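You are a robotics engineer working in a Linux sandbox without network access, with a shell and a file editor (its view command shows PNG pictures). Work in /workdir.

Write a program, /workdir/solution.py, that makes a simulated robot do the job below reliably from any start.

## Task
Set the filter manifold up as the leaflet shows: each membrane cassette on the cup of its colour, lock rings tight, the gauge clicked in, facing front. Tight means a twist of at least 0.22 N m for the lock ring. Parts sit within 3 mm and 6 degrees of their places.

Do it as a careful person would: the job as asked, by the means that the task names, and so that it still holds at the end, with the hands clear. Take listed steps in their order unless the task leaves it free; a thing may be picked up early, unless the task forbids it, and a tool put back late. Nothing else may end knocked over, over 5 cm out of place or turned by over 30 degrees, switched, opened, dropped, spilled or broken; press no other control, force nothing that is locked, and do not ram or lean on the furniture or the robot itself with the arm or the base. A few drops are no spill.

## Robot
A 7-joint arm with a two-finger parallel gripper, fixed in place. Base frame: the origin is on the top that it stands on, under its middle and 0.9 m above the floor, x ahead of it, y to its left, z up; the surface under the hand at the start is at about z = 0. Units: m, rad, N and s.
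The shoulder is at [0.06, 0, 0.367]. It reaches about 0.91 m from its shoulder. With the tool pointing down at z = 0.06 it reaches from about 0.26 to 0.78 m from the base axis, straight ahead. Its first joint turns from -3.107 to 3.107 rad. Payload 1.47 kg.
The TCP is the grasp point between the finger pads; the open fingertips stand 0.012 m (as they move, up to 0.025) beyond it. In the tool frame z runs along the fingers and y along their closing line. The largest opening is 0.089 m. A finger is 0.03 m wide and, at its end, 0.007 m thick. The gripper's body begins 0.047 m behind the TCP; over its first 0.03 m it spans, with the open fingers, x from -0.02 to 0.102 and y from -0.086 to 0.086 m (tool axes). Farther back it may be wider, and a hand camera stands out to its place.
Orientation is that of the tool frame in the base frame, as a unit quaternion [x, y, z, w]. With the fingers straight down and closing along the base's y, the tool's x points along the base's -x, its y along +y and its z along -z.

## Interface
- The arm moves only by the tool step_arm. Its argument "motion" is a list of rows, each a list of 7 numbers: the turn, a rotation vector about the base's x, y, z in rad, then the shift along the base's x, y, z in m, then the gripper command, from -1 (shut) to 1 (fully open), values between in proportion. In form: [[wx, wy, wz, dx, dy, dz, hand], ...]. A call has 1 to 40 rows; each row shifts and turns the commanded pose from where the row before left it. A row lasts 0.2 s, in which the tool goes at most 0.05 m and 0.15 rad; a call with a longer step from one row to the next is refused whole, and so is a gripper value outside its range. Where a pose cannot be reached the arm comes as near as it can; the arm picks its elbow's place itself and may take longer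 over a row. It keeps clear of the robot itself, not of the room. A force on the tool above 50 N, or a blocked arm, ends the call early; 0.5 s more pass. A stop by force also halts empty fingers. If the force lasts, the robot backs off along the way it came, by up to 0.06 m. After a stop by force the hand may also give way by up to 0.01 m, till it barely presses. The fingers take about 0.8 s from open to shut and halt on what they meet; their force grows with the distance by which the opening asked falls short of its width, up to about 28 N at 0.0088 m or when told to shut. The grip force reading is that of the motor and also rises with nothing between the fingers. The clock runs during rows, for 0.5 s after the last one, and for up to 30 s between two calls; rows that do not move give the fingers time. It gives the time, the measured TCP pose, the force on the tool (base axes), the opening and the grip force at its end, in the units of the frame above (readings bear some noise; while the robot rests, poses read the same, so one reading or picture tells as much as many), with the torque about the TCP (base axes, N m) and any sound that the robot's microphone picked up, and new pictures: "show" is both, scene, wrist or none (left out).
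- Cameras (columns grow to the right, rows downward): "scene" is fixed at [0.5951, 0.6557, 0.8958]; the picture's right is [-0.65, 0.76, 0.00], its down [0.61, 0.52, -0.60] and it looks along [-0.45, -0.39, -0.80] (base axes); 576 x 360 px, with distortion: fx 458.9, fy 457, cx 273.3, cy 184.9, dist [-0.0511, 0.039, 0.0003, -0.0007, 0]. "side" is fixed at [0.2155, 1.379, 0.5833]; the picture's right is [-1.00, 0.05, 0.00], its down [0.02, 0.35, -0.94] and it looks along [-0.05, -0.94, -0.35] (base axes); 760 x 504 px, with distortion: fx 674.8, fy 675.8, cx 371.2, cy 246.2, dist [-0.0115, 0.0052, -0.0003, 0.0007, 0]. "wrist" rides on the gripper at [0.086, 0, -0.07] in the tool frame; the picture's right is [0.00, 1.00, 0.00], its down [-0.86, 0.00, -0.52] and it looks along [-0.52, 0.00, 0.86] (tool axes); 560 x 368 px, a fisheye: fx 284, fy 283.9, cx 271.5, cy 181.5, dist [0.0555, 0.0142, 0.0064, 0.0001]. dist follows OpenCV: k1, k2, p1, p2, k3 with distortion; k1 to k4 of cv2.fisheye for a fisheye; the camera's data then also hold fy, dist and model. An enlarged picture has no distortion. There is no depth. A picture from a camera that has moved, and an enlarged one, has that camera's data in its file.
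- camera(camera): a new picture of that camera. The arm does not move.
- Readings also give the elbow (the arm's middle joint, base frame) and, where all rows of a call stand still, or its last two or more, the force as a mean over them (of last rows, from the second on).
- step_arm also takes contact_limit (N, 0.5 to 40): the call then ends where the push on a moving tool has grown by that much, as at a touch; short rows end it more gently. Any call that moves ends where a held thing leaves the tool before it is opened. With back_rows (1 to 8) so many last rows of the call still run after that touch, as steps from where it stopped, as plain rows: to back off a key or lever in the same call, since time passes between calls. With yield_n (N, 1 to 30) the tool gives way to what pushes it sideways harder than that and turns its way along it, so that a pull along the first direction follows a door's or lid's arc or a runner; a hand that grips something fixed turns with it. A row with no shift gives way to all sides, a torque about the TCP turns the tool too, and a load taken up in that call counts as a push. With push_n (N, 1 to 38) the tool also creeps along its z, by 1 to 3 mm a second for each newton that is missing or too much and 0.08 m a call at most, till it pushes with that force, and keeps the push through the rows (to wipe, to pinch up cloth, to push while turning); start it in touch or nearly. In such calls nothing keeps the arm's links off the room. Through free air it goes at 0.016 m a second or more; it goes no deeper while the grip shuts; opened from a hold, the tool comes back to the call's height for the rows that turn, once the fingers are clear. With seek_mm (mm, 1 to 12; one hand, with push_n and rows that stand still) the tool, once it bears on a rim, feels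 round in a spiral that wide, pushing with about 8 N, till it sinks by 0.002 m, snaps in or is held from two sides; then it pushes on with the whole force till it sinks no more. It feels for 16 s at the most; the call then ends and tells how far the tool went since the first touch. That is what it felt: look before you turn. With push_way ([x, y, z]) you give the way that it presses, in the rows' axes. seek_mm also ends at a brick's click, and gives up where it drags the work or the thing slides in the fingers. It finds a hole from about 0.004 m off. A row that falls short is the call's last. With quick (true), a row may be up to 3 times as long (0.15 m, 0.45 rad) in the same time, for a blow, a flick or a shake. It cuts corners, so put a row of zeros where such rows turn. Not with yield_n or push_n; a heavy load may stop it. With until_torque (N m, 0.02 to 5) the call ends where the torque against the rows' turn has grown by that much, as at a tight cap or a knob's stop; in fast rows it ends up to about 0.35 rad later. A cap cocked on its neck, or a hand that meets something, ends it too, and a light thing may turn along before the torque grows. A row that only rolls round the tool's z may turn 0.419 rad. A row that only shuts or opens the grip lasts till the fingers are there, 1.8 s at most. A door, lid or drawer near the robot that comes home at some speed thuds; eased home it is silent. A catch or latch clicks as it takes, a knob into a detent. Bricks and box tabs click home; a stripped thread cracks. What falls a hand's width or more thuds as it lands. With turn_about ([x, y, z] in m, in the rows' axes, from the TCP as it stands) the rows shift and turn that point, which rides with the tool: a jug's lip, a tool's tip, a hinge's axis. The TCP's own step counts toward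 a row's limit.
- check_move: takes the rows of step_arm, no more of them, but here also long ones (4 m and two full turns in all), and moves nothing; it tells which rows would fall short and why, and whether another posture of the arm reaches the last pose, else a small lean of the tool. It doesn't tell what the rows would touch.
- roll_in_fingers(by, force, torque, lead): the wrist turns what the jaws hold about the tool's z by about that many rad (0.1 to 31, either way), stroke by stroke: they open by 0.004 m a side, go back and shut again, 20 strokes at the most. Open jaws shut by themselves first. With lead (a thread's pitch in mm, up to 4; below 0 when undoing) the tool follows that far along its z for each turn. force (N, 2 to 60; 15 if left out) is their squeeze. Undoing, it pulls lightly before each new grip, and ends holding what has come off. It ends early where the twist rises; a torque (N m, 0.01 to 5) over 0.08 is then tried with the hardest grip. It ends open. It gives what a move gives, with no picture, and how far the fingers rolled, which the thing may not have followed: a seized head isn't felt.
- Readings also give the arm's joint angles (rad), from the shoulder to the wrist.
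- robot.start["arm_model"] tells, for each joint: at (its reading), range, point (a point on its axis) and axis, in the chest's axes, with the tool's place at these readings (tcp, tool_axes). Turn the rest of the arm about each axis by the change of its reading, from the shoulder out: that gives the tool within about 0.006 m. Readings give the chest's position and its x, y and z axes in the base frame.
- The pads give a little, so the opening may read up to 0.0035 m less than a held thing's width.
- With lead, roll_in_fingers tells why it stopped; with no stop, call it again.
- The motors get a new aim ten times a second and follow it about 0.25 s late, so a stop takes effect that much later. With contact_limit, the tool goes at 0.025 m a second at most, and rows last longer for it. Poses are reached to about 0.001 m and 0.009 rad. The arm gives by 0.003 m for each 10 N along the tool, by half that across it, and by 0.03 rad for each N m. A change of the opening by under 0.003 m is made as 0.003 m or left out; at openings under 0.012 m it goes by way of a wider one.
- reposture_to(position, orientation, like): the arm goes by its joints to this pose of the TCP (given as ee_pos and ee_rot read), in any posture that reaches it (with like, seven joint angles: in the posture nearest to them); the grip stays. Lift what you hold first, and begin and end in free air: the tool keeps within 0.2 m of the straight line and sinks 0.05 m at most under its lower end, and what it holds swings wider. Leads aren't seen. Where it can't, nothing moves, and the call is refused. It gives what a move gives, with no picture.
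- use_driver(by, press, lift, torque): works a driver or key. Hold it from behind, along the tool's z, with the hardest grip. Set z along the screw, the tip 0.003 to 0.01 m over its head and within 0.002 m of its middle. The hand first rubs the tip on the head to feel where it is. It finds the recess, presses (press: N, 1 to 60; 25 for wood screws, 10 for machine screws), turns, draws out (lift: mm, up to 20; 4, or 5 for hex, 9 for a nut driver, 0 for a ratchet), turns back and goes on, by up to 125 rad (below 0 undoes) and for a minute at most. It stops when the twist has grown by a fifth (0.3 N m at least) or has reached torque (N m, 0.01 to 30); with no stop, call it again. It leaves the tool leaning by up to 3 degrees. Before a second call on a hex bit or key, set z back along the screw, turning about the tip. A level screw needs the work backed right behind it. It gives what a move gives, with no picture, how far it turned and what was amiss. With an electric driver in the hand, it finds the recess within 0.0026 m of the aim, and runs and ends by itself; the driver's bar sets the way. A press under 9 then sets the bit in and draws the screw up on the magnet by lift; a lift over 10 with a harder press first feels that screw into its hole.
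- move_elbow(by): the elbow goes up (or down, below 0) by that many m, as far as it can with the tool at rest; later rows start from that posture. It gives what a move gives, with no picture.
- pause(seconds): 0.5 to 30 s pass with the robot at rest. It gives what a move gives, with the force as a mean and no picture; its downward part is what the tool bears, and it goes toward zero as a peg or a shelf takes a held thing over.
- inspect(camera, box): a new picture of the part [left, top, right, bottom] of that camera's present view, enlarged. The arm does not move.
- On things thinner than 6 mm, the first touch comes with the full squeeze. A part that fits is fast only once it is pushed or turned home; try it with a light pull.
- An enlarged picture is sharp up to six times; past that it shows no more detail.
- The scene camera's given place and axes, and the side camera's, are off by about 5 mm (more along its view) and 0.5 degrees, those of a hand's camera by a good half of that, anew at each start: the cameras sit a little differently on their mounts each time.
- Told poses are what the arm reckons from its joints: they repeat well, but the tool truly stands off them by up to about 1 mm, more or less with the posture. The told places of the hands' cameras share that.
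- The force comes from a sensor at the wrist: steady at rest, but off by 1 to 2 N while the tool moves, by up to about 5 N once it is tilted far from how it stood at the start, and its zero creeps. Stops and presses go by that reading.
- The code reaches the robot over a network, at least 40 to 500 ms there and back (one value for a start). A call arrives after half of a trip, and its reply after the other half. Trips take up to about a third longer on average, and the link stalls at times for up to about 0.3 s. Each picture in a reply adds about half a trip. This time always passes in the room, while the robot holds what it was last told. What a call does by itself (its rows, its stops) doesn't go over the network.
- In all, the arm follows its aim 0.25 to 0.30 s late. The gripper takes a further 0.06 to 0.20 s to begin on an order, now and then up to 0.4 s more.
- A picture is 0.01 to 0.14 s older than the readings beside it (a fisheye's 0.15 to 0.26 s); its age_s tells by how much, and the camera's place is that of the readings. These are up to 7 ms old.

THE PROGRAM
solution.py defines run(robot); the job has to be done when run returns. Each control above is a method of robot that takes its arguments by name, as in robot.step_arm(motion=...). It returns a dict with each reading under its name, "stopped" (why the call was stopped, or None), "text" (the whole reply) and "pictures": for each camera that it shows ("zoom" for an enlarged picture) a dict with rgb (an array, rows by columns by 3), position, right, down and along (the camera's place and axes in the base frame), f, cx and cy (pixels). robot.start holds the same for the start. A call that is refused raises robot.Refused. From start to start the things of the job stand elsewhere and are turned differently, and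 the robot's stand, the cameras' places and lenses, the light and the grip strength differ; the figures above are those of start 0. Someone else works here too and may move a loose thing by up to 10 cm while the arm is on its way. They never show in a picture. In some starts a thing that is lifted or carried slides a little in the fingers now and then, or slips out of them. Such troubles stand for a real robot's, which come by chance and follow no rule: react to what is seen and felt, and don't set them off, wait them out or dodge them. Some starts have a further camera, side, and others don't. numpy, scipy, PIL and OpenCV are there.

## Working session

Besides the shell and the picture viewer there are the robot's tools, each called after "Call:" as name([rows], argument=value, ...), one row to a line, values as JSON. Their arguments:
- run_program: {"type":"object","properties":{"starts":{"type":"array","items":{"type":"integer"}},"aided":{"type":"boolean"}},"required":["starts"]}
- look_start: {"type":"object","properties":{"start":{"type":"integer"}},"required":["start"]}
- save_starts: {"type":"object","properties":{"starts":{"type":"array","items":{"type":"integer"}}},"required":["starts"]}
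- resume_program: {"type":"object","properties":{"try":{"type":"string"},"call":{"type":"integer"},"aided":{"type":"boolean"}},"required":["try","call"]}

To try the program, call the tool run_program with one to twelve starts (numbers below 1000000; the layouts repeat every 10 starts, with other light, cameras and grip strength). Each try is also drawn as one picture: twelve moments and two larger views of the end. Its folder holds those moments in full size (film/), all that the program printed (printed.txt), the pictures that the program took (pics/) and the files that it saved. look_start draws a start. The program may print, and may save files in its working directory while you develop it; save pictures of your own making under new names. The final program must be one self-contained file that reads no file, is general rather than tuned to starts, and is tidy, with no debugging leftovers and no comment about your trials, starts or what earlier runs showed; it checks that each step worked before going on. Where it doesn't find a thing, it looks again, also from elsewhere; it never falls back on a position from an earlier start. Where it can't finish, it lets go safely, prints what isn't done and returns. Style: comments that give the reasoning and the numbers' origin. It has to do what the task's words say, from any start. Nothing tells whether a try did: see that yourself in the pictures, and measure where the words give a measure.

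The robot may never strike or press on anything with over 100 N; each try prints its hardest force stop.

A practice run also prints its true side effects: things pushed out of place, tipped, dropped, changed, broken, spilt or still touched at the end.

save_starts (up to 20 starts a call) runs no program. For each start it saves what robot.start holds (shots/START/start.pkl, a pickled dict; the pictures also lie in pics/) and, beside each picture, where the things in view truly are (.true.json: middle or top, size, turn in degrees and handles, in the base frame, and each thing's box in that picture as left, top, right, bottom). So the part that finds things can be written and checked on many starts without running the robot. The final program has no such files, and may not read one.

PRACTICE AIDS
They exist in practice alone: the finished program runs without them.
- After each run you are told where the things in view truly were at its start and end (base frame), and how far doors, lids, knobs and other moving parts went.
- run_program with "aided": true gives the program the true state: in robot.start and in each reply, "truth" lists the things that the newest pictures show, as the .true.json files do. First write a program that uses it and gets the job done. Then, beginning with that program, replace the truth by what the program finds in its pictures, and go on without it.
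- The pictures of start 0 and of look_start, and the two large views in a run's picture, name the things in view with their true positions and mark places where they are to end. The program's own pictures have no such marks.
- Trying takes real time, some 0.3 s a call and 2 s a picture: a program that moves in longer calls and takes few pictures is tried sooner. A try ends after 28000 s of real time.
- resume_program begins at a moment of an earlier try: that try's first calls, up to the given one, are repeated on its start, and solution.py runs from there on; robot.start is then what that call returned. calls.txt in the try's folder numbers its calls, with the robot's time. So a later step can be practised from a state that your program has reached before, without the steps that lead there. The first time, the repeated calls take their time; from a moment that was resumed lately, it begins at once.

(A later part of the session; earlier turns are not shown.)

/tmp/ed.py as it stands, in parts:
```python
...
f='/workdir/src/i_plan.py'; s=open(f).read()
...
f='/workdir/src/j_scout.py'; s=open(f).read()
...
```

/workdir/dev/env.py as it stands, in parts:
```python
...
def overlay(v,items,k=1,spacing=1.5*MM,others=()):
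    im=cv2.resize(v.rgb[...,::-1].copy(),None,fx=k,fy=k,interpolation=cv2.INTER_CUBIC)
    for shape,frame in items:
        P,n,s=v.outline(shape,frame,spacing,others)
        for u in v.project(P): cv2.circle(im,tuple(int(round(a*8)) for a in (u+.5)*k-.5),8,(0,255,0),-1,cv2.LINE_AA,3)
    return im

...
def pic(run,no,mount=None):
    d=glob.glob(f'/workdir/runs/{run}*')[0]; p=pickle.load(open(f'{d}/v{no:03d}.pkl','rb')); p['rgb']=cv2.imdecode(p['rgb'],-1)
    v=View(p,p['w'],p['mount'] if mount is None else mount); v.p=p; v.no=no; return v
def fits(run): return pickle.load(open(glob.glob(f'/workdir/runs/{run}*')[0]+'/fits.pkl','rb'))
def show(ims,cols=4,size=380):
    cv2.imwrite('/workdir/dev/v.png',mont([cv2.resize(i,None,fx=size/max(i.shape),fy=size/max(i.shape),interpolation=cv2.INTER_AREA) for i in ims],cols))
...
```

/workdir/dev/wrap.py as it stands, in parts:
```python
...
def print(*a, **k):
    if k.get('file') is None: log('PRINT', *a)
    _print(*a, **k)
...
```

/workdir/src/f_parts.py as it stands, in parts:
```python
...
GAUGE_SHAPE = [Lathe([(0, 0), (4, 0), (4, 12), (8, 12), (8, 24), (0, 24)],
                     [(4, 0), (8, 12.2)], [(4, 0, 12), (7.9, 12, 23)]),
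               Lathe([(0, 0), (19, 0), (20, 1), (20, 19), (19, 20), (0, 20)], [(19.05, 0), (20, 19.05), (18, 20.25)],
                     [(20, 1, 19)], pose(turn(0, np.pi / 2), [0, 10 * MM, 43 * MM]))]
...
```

```bash
cd /workdir; cat > /tmp/t1.py <<'E'
exec(open('/workdir/dev/env.py').read())
F=fits('037_start45'); print(type(F),len(F)); print(F[-1] if not isinstance(F,dict) else list(F)[:5])
E
python /tmp/t1.py | cut -c1-600; cat dev/wrap.py | head -120
```

```text
<class 'list'> 213
{'views': [126], 'who': ['look_on', 'locate_seated'], 'start': array([[ 0.0563,  0.9984,  0.    ,  0.321 ],
       [-0.9984,  0.0563,  0.    ,  0.1086],
       [ 0.    ,  0.    ,  1.    ,  0.042 ],
       [ 0.    ,  0.    ,  0.    ,  1.    ]]), 'frame': array([[ 0.0636,  0.998 ,  0.0034,  0.3209],
       [-0.998 ,  0.0636,  0.0026,  0.1086],
       [ 0.0024, -0.0035,  1.    ,  0.042 ],
       [ 0.    ,  0.    ,  0.    ,  1.    ]]), 'q': np.float64(0.6665864954515784), 'kind': 'gauge'}


# ======== development wrapper ========
import pickle, sys, time, traceback, os
np.set_printoptions(precision=1, suppress=True, linewidth=200)
_T0 = time.time(); _LOG = open('log.txt', 'w'); _G = dict(n=0, truth={}, pics=0, last=[], job=None, t=0)
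def log(*a): print(f"[{_G['n']} {_G['t']:.0f}s]", *a, file=_LOG, flush=True)
def _moved(T):
    """Logs things that are found at a new place (or tilt) while they aren't near the hand."""
    job = _G['job']; tcp = job.arm.tool[:3, 3] if job else np.zeros(3)
    for t in T:
        c = np.array(t['centre']); seen = _G['truth'].setdefault(t['name'], [])
        if job and job.held and np.linalg.norm(c - tcp) < .07 and t['name'].endswith(job.held.part.kind.name): continue
        if not any(np.linalg.norm(c - o) < .003 for o in seen):
            if _G['n'] > 60: log('   TRUTH', t['name'], c * 1000, 'tilt', t.get('tilt'), 'yaw', t.get('yaw'))
            seen.append(c)
class _Proxy:
    def __init__(s, r): s._r = r; s.start = r.start; s.Refused = r.Refused
    def __getattr__(s, name):
        f = getattr(s._r, name)
        def call(**k):
            _G['n'] += 1
            if time.process_time() > _G.get('cpu', 1200) or _G['n'] > _G.get('calls', 1800) or time.time() - _T0 > 6000: raise RuntimeError('practice limit')
            try: r = f(**k)
            except s.Refused as e:
                log('REFUSED', name, str(e)[:150], (np.round(_G['job'].arm.joints, 2).tolist(), np.round(k['like'], 2).tolist()) if 'like' in k else ''); raise
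            _G['t'] = r.get('time_s', _G['t'])
            if r.get('truth'): _G['last'] = r['truth']; _moved(r['truth'])
            if 'tq' in _G and name == 'step_arm': _G['tq'].append(f"{np.sum(k['motion'], 0)[2]:.2f}:{r['ft_torque'][2]:.2f}" + ('!' if r['stopped'] else ''))
            if r.get('stopped') or r.get('heard'): log('  ', name, 'stop:', str(r.get('stopped'))[:60], 'heard', r.get('heard'), 'F', r.get('wrist_force'), 'z', r.get('ee_pos', [0]*3)[2])
            return r
        return call
def _true(frame, shape):
    kind = next((k for k in ORDER if k.shape is shape), None)
    if not kind: return ''
    mid = carry(frame, [kind.middle])[0]
    T = [t for t in _G['last'] if t['name'].endswith(kind.name)]
    if not T: return kind.name
    t = min(T, key=lambda t: np.linalg.norm(mid - t['centre']))
    return f"{kind.name} err {(mid - t['centre']) * 1000} truetilt {t.get('tilt')}"
_dev = Eye.developed
def _developed(s, picture):
    v = _dev(s, picture); _G['pics'] += 1; v.no = _G['pics']
    who = [f.name for f in traceback.extract_stack()[:-1]][-3:]
    p = dict(picture, position=v.told[:3, 3], w=s.arm.width, mount=s.mount.copy(), truth=_G['last'], who=who, call=_G['n'], tool=s.arm.tool)
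    p['rgb'] = cv2.imencode('.png', picture['rgb'])[1]
    pickle.dump(p, open(f'v{v.no:03d}.pkl', 'wb'))
    return v
Eye.developed = _developed
_refine = refine
_FITS = []
def refine(views, shape, frame, spread, others=()):
    f, q = _refine(views, shape, frame, spread, others)
    who = [x.name for x in traceback.extract_stack()[:-1]][-2:]
    _FITS.append(dict(views=[getattr(v, 'no', 0) for v in views], who=who, start=frame, frame=f, q=q, kind=next((k.name for k in ORDER if k.shape is shape), len(shape))))
    if who[-1] not in ('calibrate', 'locate_held') and who[0] not in ('locate_held', 'locate_askew', 'locate_fallen') and who[0] != '<listcomp>' and who[-1] != '<listcomp>':
        log('   fit', '/'.join(who), [getattr(v, 'no', 0) for v in views], f'q {q:.2f} at', f[:3, 3] * 1000, f'tilt {np.degrees(angle_between(f[:3, 2], UP)):.1f}', _true(f, shape))
    return f, q
def _logged(name):
    f = globals()[name]
    def g(views, kind, *a):
        t = time.process_time(); r = f(views, kind, *a); V = views if isinstance(views, list) else [views]
        extra = f'moved {(r[0] - a[0])[:3, 3] * 1000}' if name == 'locate_held' else f'at {r[0][:3, 3] * 1000}'
        log('  ', name, [getattr(v, 'no', 0) for v in V], f'q {r[1]:.2f}', extra, f'tilt {np.degrees(angle_between(r[0][:3, 2], UP)):.1f}', _true(r[0], kind.shape), f'({time.process_time() - t:.0f}s)'); return r
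    globals()[name] = g
for _n in ('locate_held', 'locate_fallen', 'locate_askew'): _logged(_n)
def _trace(cls, name, show=lambda s, a, r: ''):
    f = getattr(cls, name)
    def g(s, *a, **k):
        t = time.process_time(); r = f(s, *a, **k)
        log(name, show(s, a, r), f'({time.process_time() - t:.0f}s)'); return r
    setattr(cls, name, g)
_trace(Eye, 'calibrate', lambda s, a, r: f'{len(a[0])} mount {s.mount[:3, 3] * 1000} {rotation_vector(s.mount[:3, :3]) * 1000} places {(r * 1000).round(1).tolist()}')
_trace(Scout, 'sweep', lambda s, a, r: len(r))
_trace(Scout, 'circle', lambda s, a, r: f'{a[0] * 1000} views {[v.no for v in r]}')
_trace(Scout, 'candidates', lambda s, a, r: f'{a[1].name} spots {len(a[2])} {[(carry(f, [a[1].middle])[0] * 1000).round().tolist() + [round(np.degrees(angle_between(f[:3, 2], UP)))] for f in r]}')
_trace(Scout, 'take_stock', lambda s, a, r: f'missing {[s.bench.missing(k) for k in ORDER]} leaflets {len(s.bench.leaflets)}')
def _part(r): return f'{r.kind.name} {r.shade} mid {r.middle * 1000} tilt {np.degrees(angle_between(r.frame[:3, 2], UP)):.1f} {_true(r.frame, r.kind.shape)}' if r else None
_trace(Scout, 'confirm', lambda s, a, r: _part(r))
_trace(Scout, 'look_on', lambda s, a, r: f'{a[0].name} {a[1].name} sits {a[1] in a[0].stack} {_part(r)} local {(np.linalg.inv(a[0].frame) @ r.frame)[:3, 3] * 1000 if r else 0}')
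_trace(Planner, 'transfer', lambda s, a, r: f'{a[0].kind.name} ' + (f'lean {np.degrees(angle_between(-r[1][:3, 2], UP)):.0f} width {r[0].width} cost {r[2].cost:.1f}' if r else 'NONE') + (' seat' if a[2].seat else f' park {a[2].frames[0, :3, 3] * 1000}'))
_trace(Planner, 'stroke', lambda s, a, r: f'{np.degrees(r[1]):.0f}' if r else 'NONE')
_trace(Job, 'go_in', lambda s, a, r: f"short {r * 1000:.1f} F {s.arm.state['wrist_force']} miss {(s.arm.tool - a[0][-1])[:2, 3] * 1000}")
_trace(Job, 'squeeze', lambda s, a, r: f"w {s.arm.width} F {s.arm.state['wrist_force']}")
_trace(Job, 'press', lambda s, a, r: f"{r} sunk {(a[0] - s.arm.tool)[2, 3] * 1000:.1f} F {s.arm.state['wrist_force']}")
_trace(Job, 'travel', lambda s, a, r: f"{r} dev {np.abs(s.arm.joints - a[0]).max():.2f}")
_screw = Job.screw
def _screw2(s, start, angle):
    _G['tq'] = []
    try: r = _screw(s, start, angle); return r
    finally: log('screw', locals().get('r'), ' '.join(_G.pop('tq')))
Job.screw = _screw2
_print = print
def print(*a, **k):
    if k.get('file') is None: log('PRINT', *a)
    _print(*a, **k)
_run = run
def run(robot):
    _G['job'] = None
    try: (globals().get('experiment') or _run)(_Proxy(robot))
    except Exception: log(traceback.format_exc()); _print(traceback.format_exc()[-200:])
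    finally: pickle.dump(_FITS, open('fits.pkl', 'wb')); log('cpu', time.process_time(), 'real', time.time() - _T0)
def _state(job):
    b = job.bench
    return dict(call=_G['n'], mount=job.eye.mount, drifts=job.eye.drifts[-20:], leaflets=[(s.frame, s.half, s.margin) for s in b.leaflets],
                seats=[(s.name, s.frame, [k.name for k in s.stack], s.fast) for s in b.seats], loose=[(p.kind.name, p.frame, p.shade) for p in b.loose],
                places=b.places, holes=b.holes, bare=b.bare, clutter=np.float16(job.scout.background), joints=job.arm.joints, opening=job.arm.opening,
                held=job.held and (job.held.part.kind.name, job.held.part.frame, job.held.part.shade, job.held.part.kind.holds.index(job.held.hold), job.held.grasp),
                lens={k: v for k, v in job.eye.lens.items() if k != 'rgb'}, refused=job.planner.refused, way_out=job.way_out, aim=job.arm.aim)
def _load(job, S):
    b, K = job.bench, {k.name: k for k in ORDER}
    job.eye.mount[:] = S['mount']; job.eye.drifts = list(S['drifts']); b.leaflets[:] = [Solid(*s) for s in S['leaflets']]
    b.seats = [Seat(n, f, [K[k] for k in st], fast) for n, f, st, fast in S['seats']]; b.loose = [Part(K[k], f, s) for k, f, s in S['loose']]
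    b.places, b.holes, b.bare, job.scout.background = list(S['places']), list(S['holes']), S['bare'], np.float64(S['clutter'])
    job.way_out = list(S['way_out']); job.arm.aim = S['aim']; job.arm.opening = S['opening']; b.update()
    if S['held']:
        k, f, s, h, g = S['held']; job.held = Held(Part(K[k], f, s), K[k].holds[h], g); job.arm.holding = job.arm.width
_fit = Job.fit
def _fit2(s, kind, seat):
    _G['job'] = s; log('=== fit', kind.name, seat.name); pickle.dump(_state(s), open(f"s{_G['n']:04d}.pkl", 'wb')); return _fit(s, kind, seat)
```

```bash
cd /workdir; cat > /tmp/t1.py <<'E'
exec(open('/workdir/dev/env.py').read())
ims=[]
for run,nos in (('037_start45',(110,111,112,113)),('037_start57',(112,113,114,115))):
    F=fits(run)
    for no in nos:
        v=pic(run,no); fs=[f for f in F if f['views']==[no] and f['kind']=='gauge']
        best=max(fs,key=lambda f:f['q']) if fs else None
        im=overlay(v,[(GAUGE_SHAPE,best['frame'])] if best else [])
        t=[t for t in v.p['truth'] if 'gauge' in t['name']]
        print(run,no,v.p['who'],[(round(f['q'],2)) for f in fs], t and (t[0]['centre'],t[0].get('tilt'),t[0].get('yaw')))
        ims.append(im)
show(ims,4,400)
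E
python /tmp/t1.py | cut -c1-300
```

```text
037_start45 110 ['pick', 'measure_part', 'close'] [np.float64(0.57)] ([0.192, -0.025, 0.04], 0, -93.0)
037_start45 111 ['pick', 'measure_part', 'close'] [np.float64(0.35)] ([0.192, -0.025, 0.04], 0, -93.0)
037_start45 112 ['pick', 'measure_part', 'close'] [np.float64(0.41)] ([0.192, -0.025, 0.04], 0, -93.0)
037_start45 113 ['pick', 'measure_part', 'close'] [np.float64(0.68)] ([0.192, -0.025, 0.04], 0, -93.0)
037_start57 112 ['pick', 'measure_grasp', 'close'] [np.float64(0.66), np.float64(0.74), np.float64(0.59), np.float64(0.66)] ([0.131, -0.365, 0.099], 0, -88.0)
037_start57 113 ['bring', 'measure_grasp', 'close'] [np.float64(0.39), np.float64(0.39), np.float64(0.39), np.float64(0.29)] ([0.319, -0.203, 0.13], 1, -87.0)
037_start57 114 ['bring', 'measure_seat', 'close'] [] ([0.319, -0.203, 0.13], 1, -87.0)
037_start57 115 ['bring', 'measure_grasp', 'close'] [np.float64(0.55), np.float64(0.5), np.float64(0.52), np.float64(0.36)] ([0.139, -0.37, 0.097], 17, 150.0)
```

View /workdir/dev/v.png

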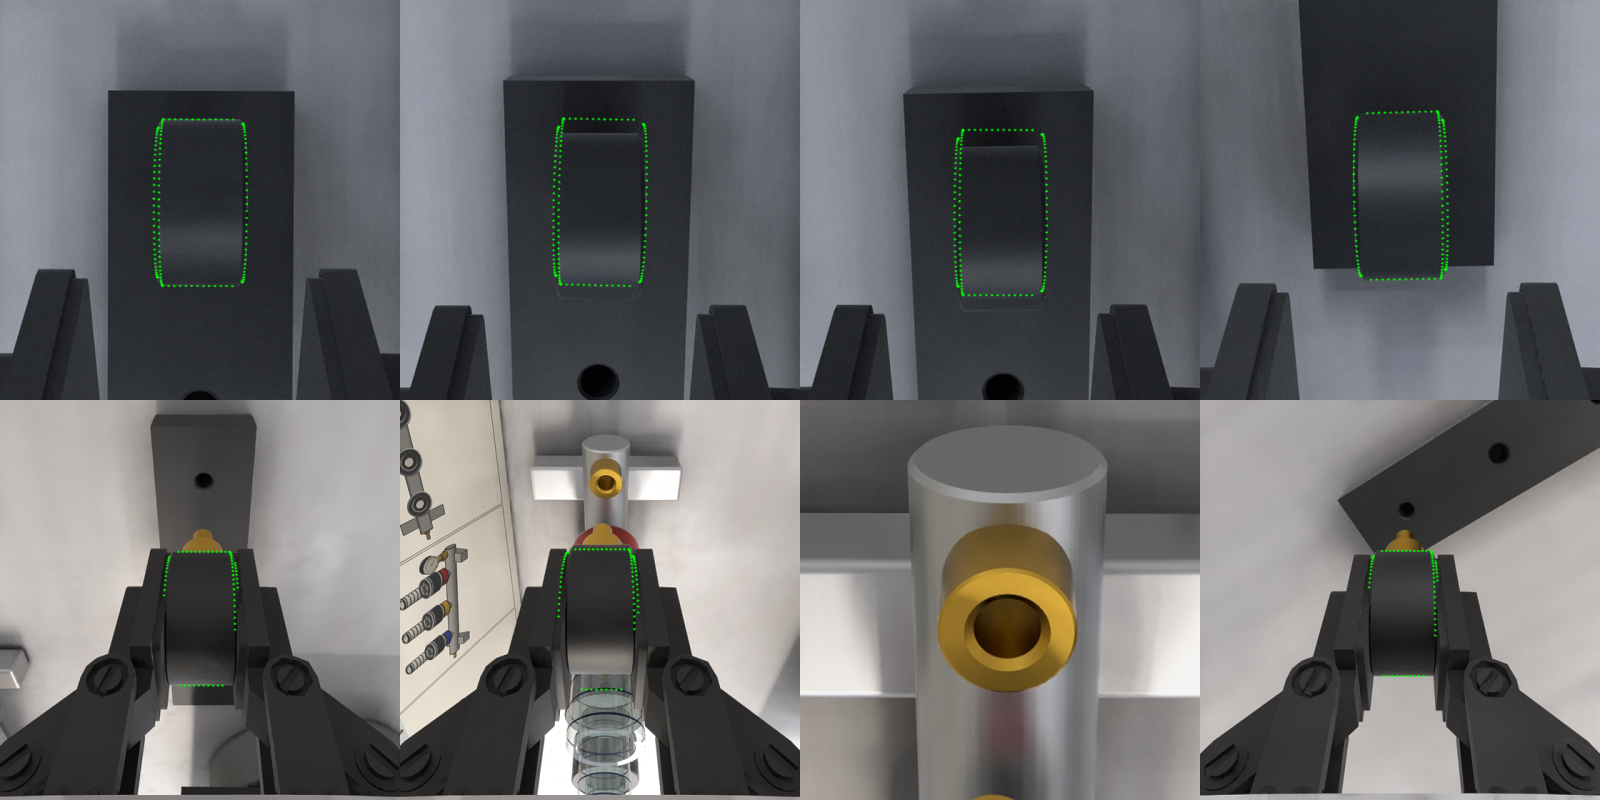

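```bash
cd /workdir; cat dev/regress.py; ls runs | tail -40 | tr '\n' ' '; for s in 40 41 42 43 44 45 46 57 48 49; do echo -n "$s: "; grep -h "transfer gauge" runs/037_start$s/log.txt | cut -d' ' -f3- | tr '\n' ';' | cut -c1-200; echo; done
```

```text
"""Survey regression on saved sweeps: manifold and candidates against the truth."""
exec(open('/workdir/dev/env.py').read())
np.set_printoptions(precision=1,suppress=True)
def check(run):
    d=glob.glob(f'/workdir/runs/{run}*')[0]; V=[]
    for n in range(1,15):
        try: v=pic(run,n,pose())
        except FileNotFoundError: break
        if v.fisheye is None: break
        V.append(v)
    last=sorted(glob.glob(d+'/v*.pkl'))[-1]; m=pickle.load(open(last,'rb'))['mount']
    T=list({(t['name'],tuple(t['centre'])):t for v in V for t in v.p['truth']}.values())
    b=Bench(); mount=pose()
    for v in V: v.screens=b.screens; v.mount=mount
    t0=time.process_time(); b.leaflets=find_leaflets(V); b.update(); found=find_manifold(V,busy_spots(clutter(V)))
    M=[t for t in T if t['name']=='filter manifold'][0]
    if not found: print(run,'NO MANIFOLD'); return
    fr,col=found; mount[:]=m
    b.set_manifold(carry(fr,np.outer([-CUP_SPACING,0,CUP_SPACING,PORT_OFFSET],[1,0,0])),[*col,'port'])
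    out=f"{run} {col} {np.linalg.norm(carry(fr,[[-.01,0,0]])[0][:2]-M['centre'][:2])*1e3:.0f}mm {time.process_time()-t0:.0f}s"
    s=Scout(None,None,b); spots=busy_spots(clutter(V)); spots=spots[np.linalg.norm(spots-fr[:3,3],axis=1)<.55]; out+=f' spots {len(spots)}'
    for k in s.sought():
        C=s.candidates(V,k,spots,[],False); marks=''
        for f in C:
            mid=carry(f,[k.middle])[0]; t=[t for t in T if t['name'].endswith(k.name) and np.linalg.norm(mid[:2]-t['centre'][:2])<.011]
            if not b.missing(k): break
            marks+='+' if t else '-'
            if t: b.add(Part(k,shifted(f,(t[0]['centre']-mid)*[1,1,0]),t[0]['name'].split()[0]))
        out+=f" | {k.name} {marks}{'!!!' if b.missing(k) else ''}"
    print(out,f'{time.process_time()-t0:.0f}s',flush=True)
for run in sys.argv[1:]: check(run)
033_start22 033_start24 033_start25 033_start28 034_start30 034_start36 035_start22 035_start24 035_start25 035_start28 035_start30 035_start36 036_start40 036_start41 036_start42 036_start43 036_start44 036_start45 036_start46 036_start47 036_start48 036_start49 037_start40 037_start41 037_start42 037_start43 037_start44 037_start45 037_start46 037_start48 037_start49 037_start57 038_start46 039_start46 040_start46 041_start0 042_start0 043_start2 044_start2 045_start42 40: transfer gauge lean 30 width 20 cost 0.3 seat (2s);

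41: transfer gauge lean 15 width 20 cost 0.3 seat (3s);transfer gauge lean 30 width 20 cost 0.1 seat (2s);

42: transfer gauge NONE seat (4s);transfer gauge lean 30 width 20 cost 1.1 park [ 565.5 -394.2    8. ] (21s);transfer gauge lean 0 width 20 cost 0.1 seat (0s);

43: transfer gauge lean 15 width 20 cost 0.4 seat (1s);

44: 
45: transfer gauge lean 30 width 20 cost 1.1 seat (4s);transfer gauge lean 15 width 20 cost 1.8 seat (4s);transfer gauge lean 15 width 20 cost 1.7 seat (3s);transfer gauge lean 15 width 20 cost 1.4 seat (

46: 
57: transfer gauge lean 0 width 20 cost 0.1 seat (1s);

48: transfer gauge lean 0 width 20 cost 0.2 seat (1s);

49: transfer gauge lean 15 width 20 cost 1.2 seat (3s);
```

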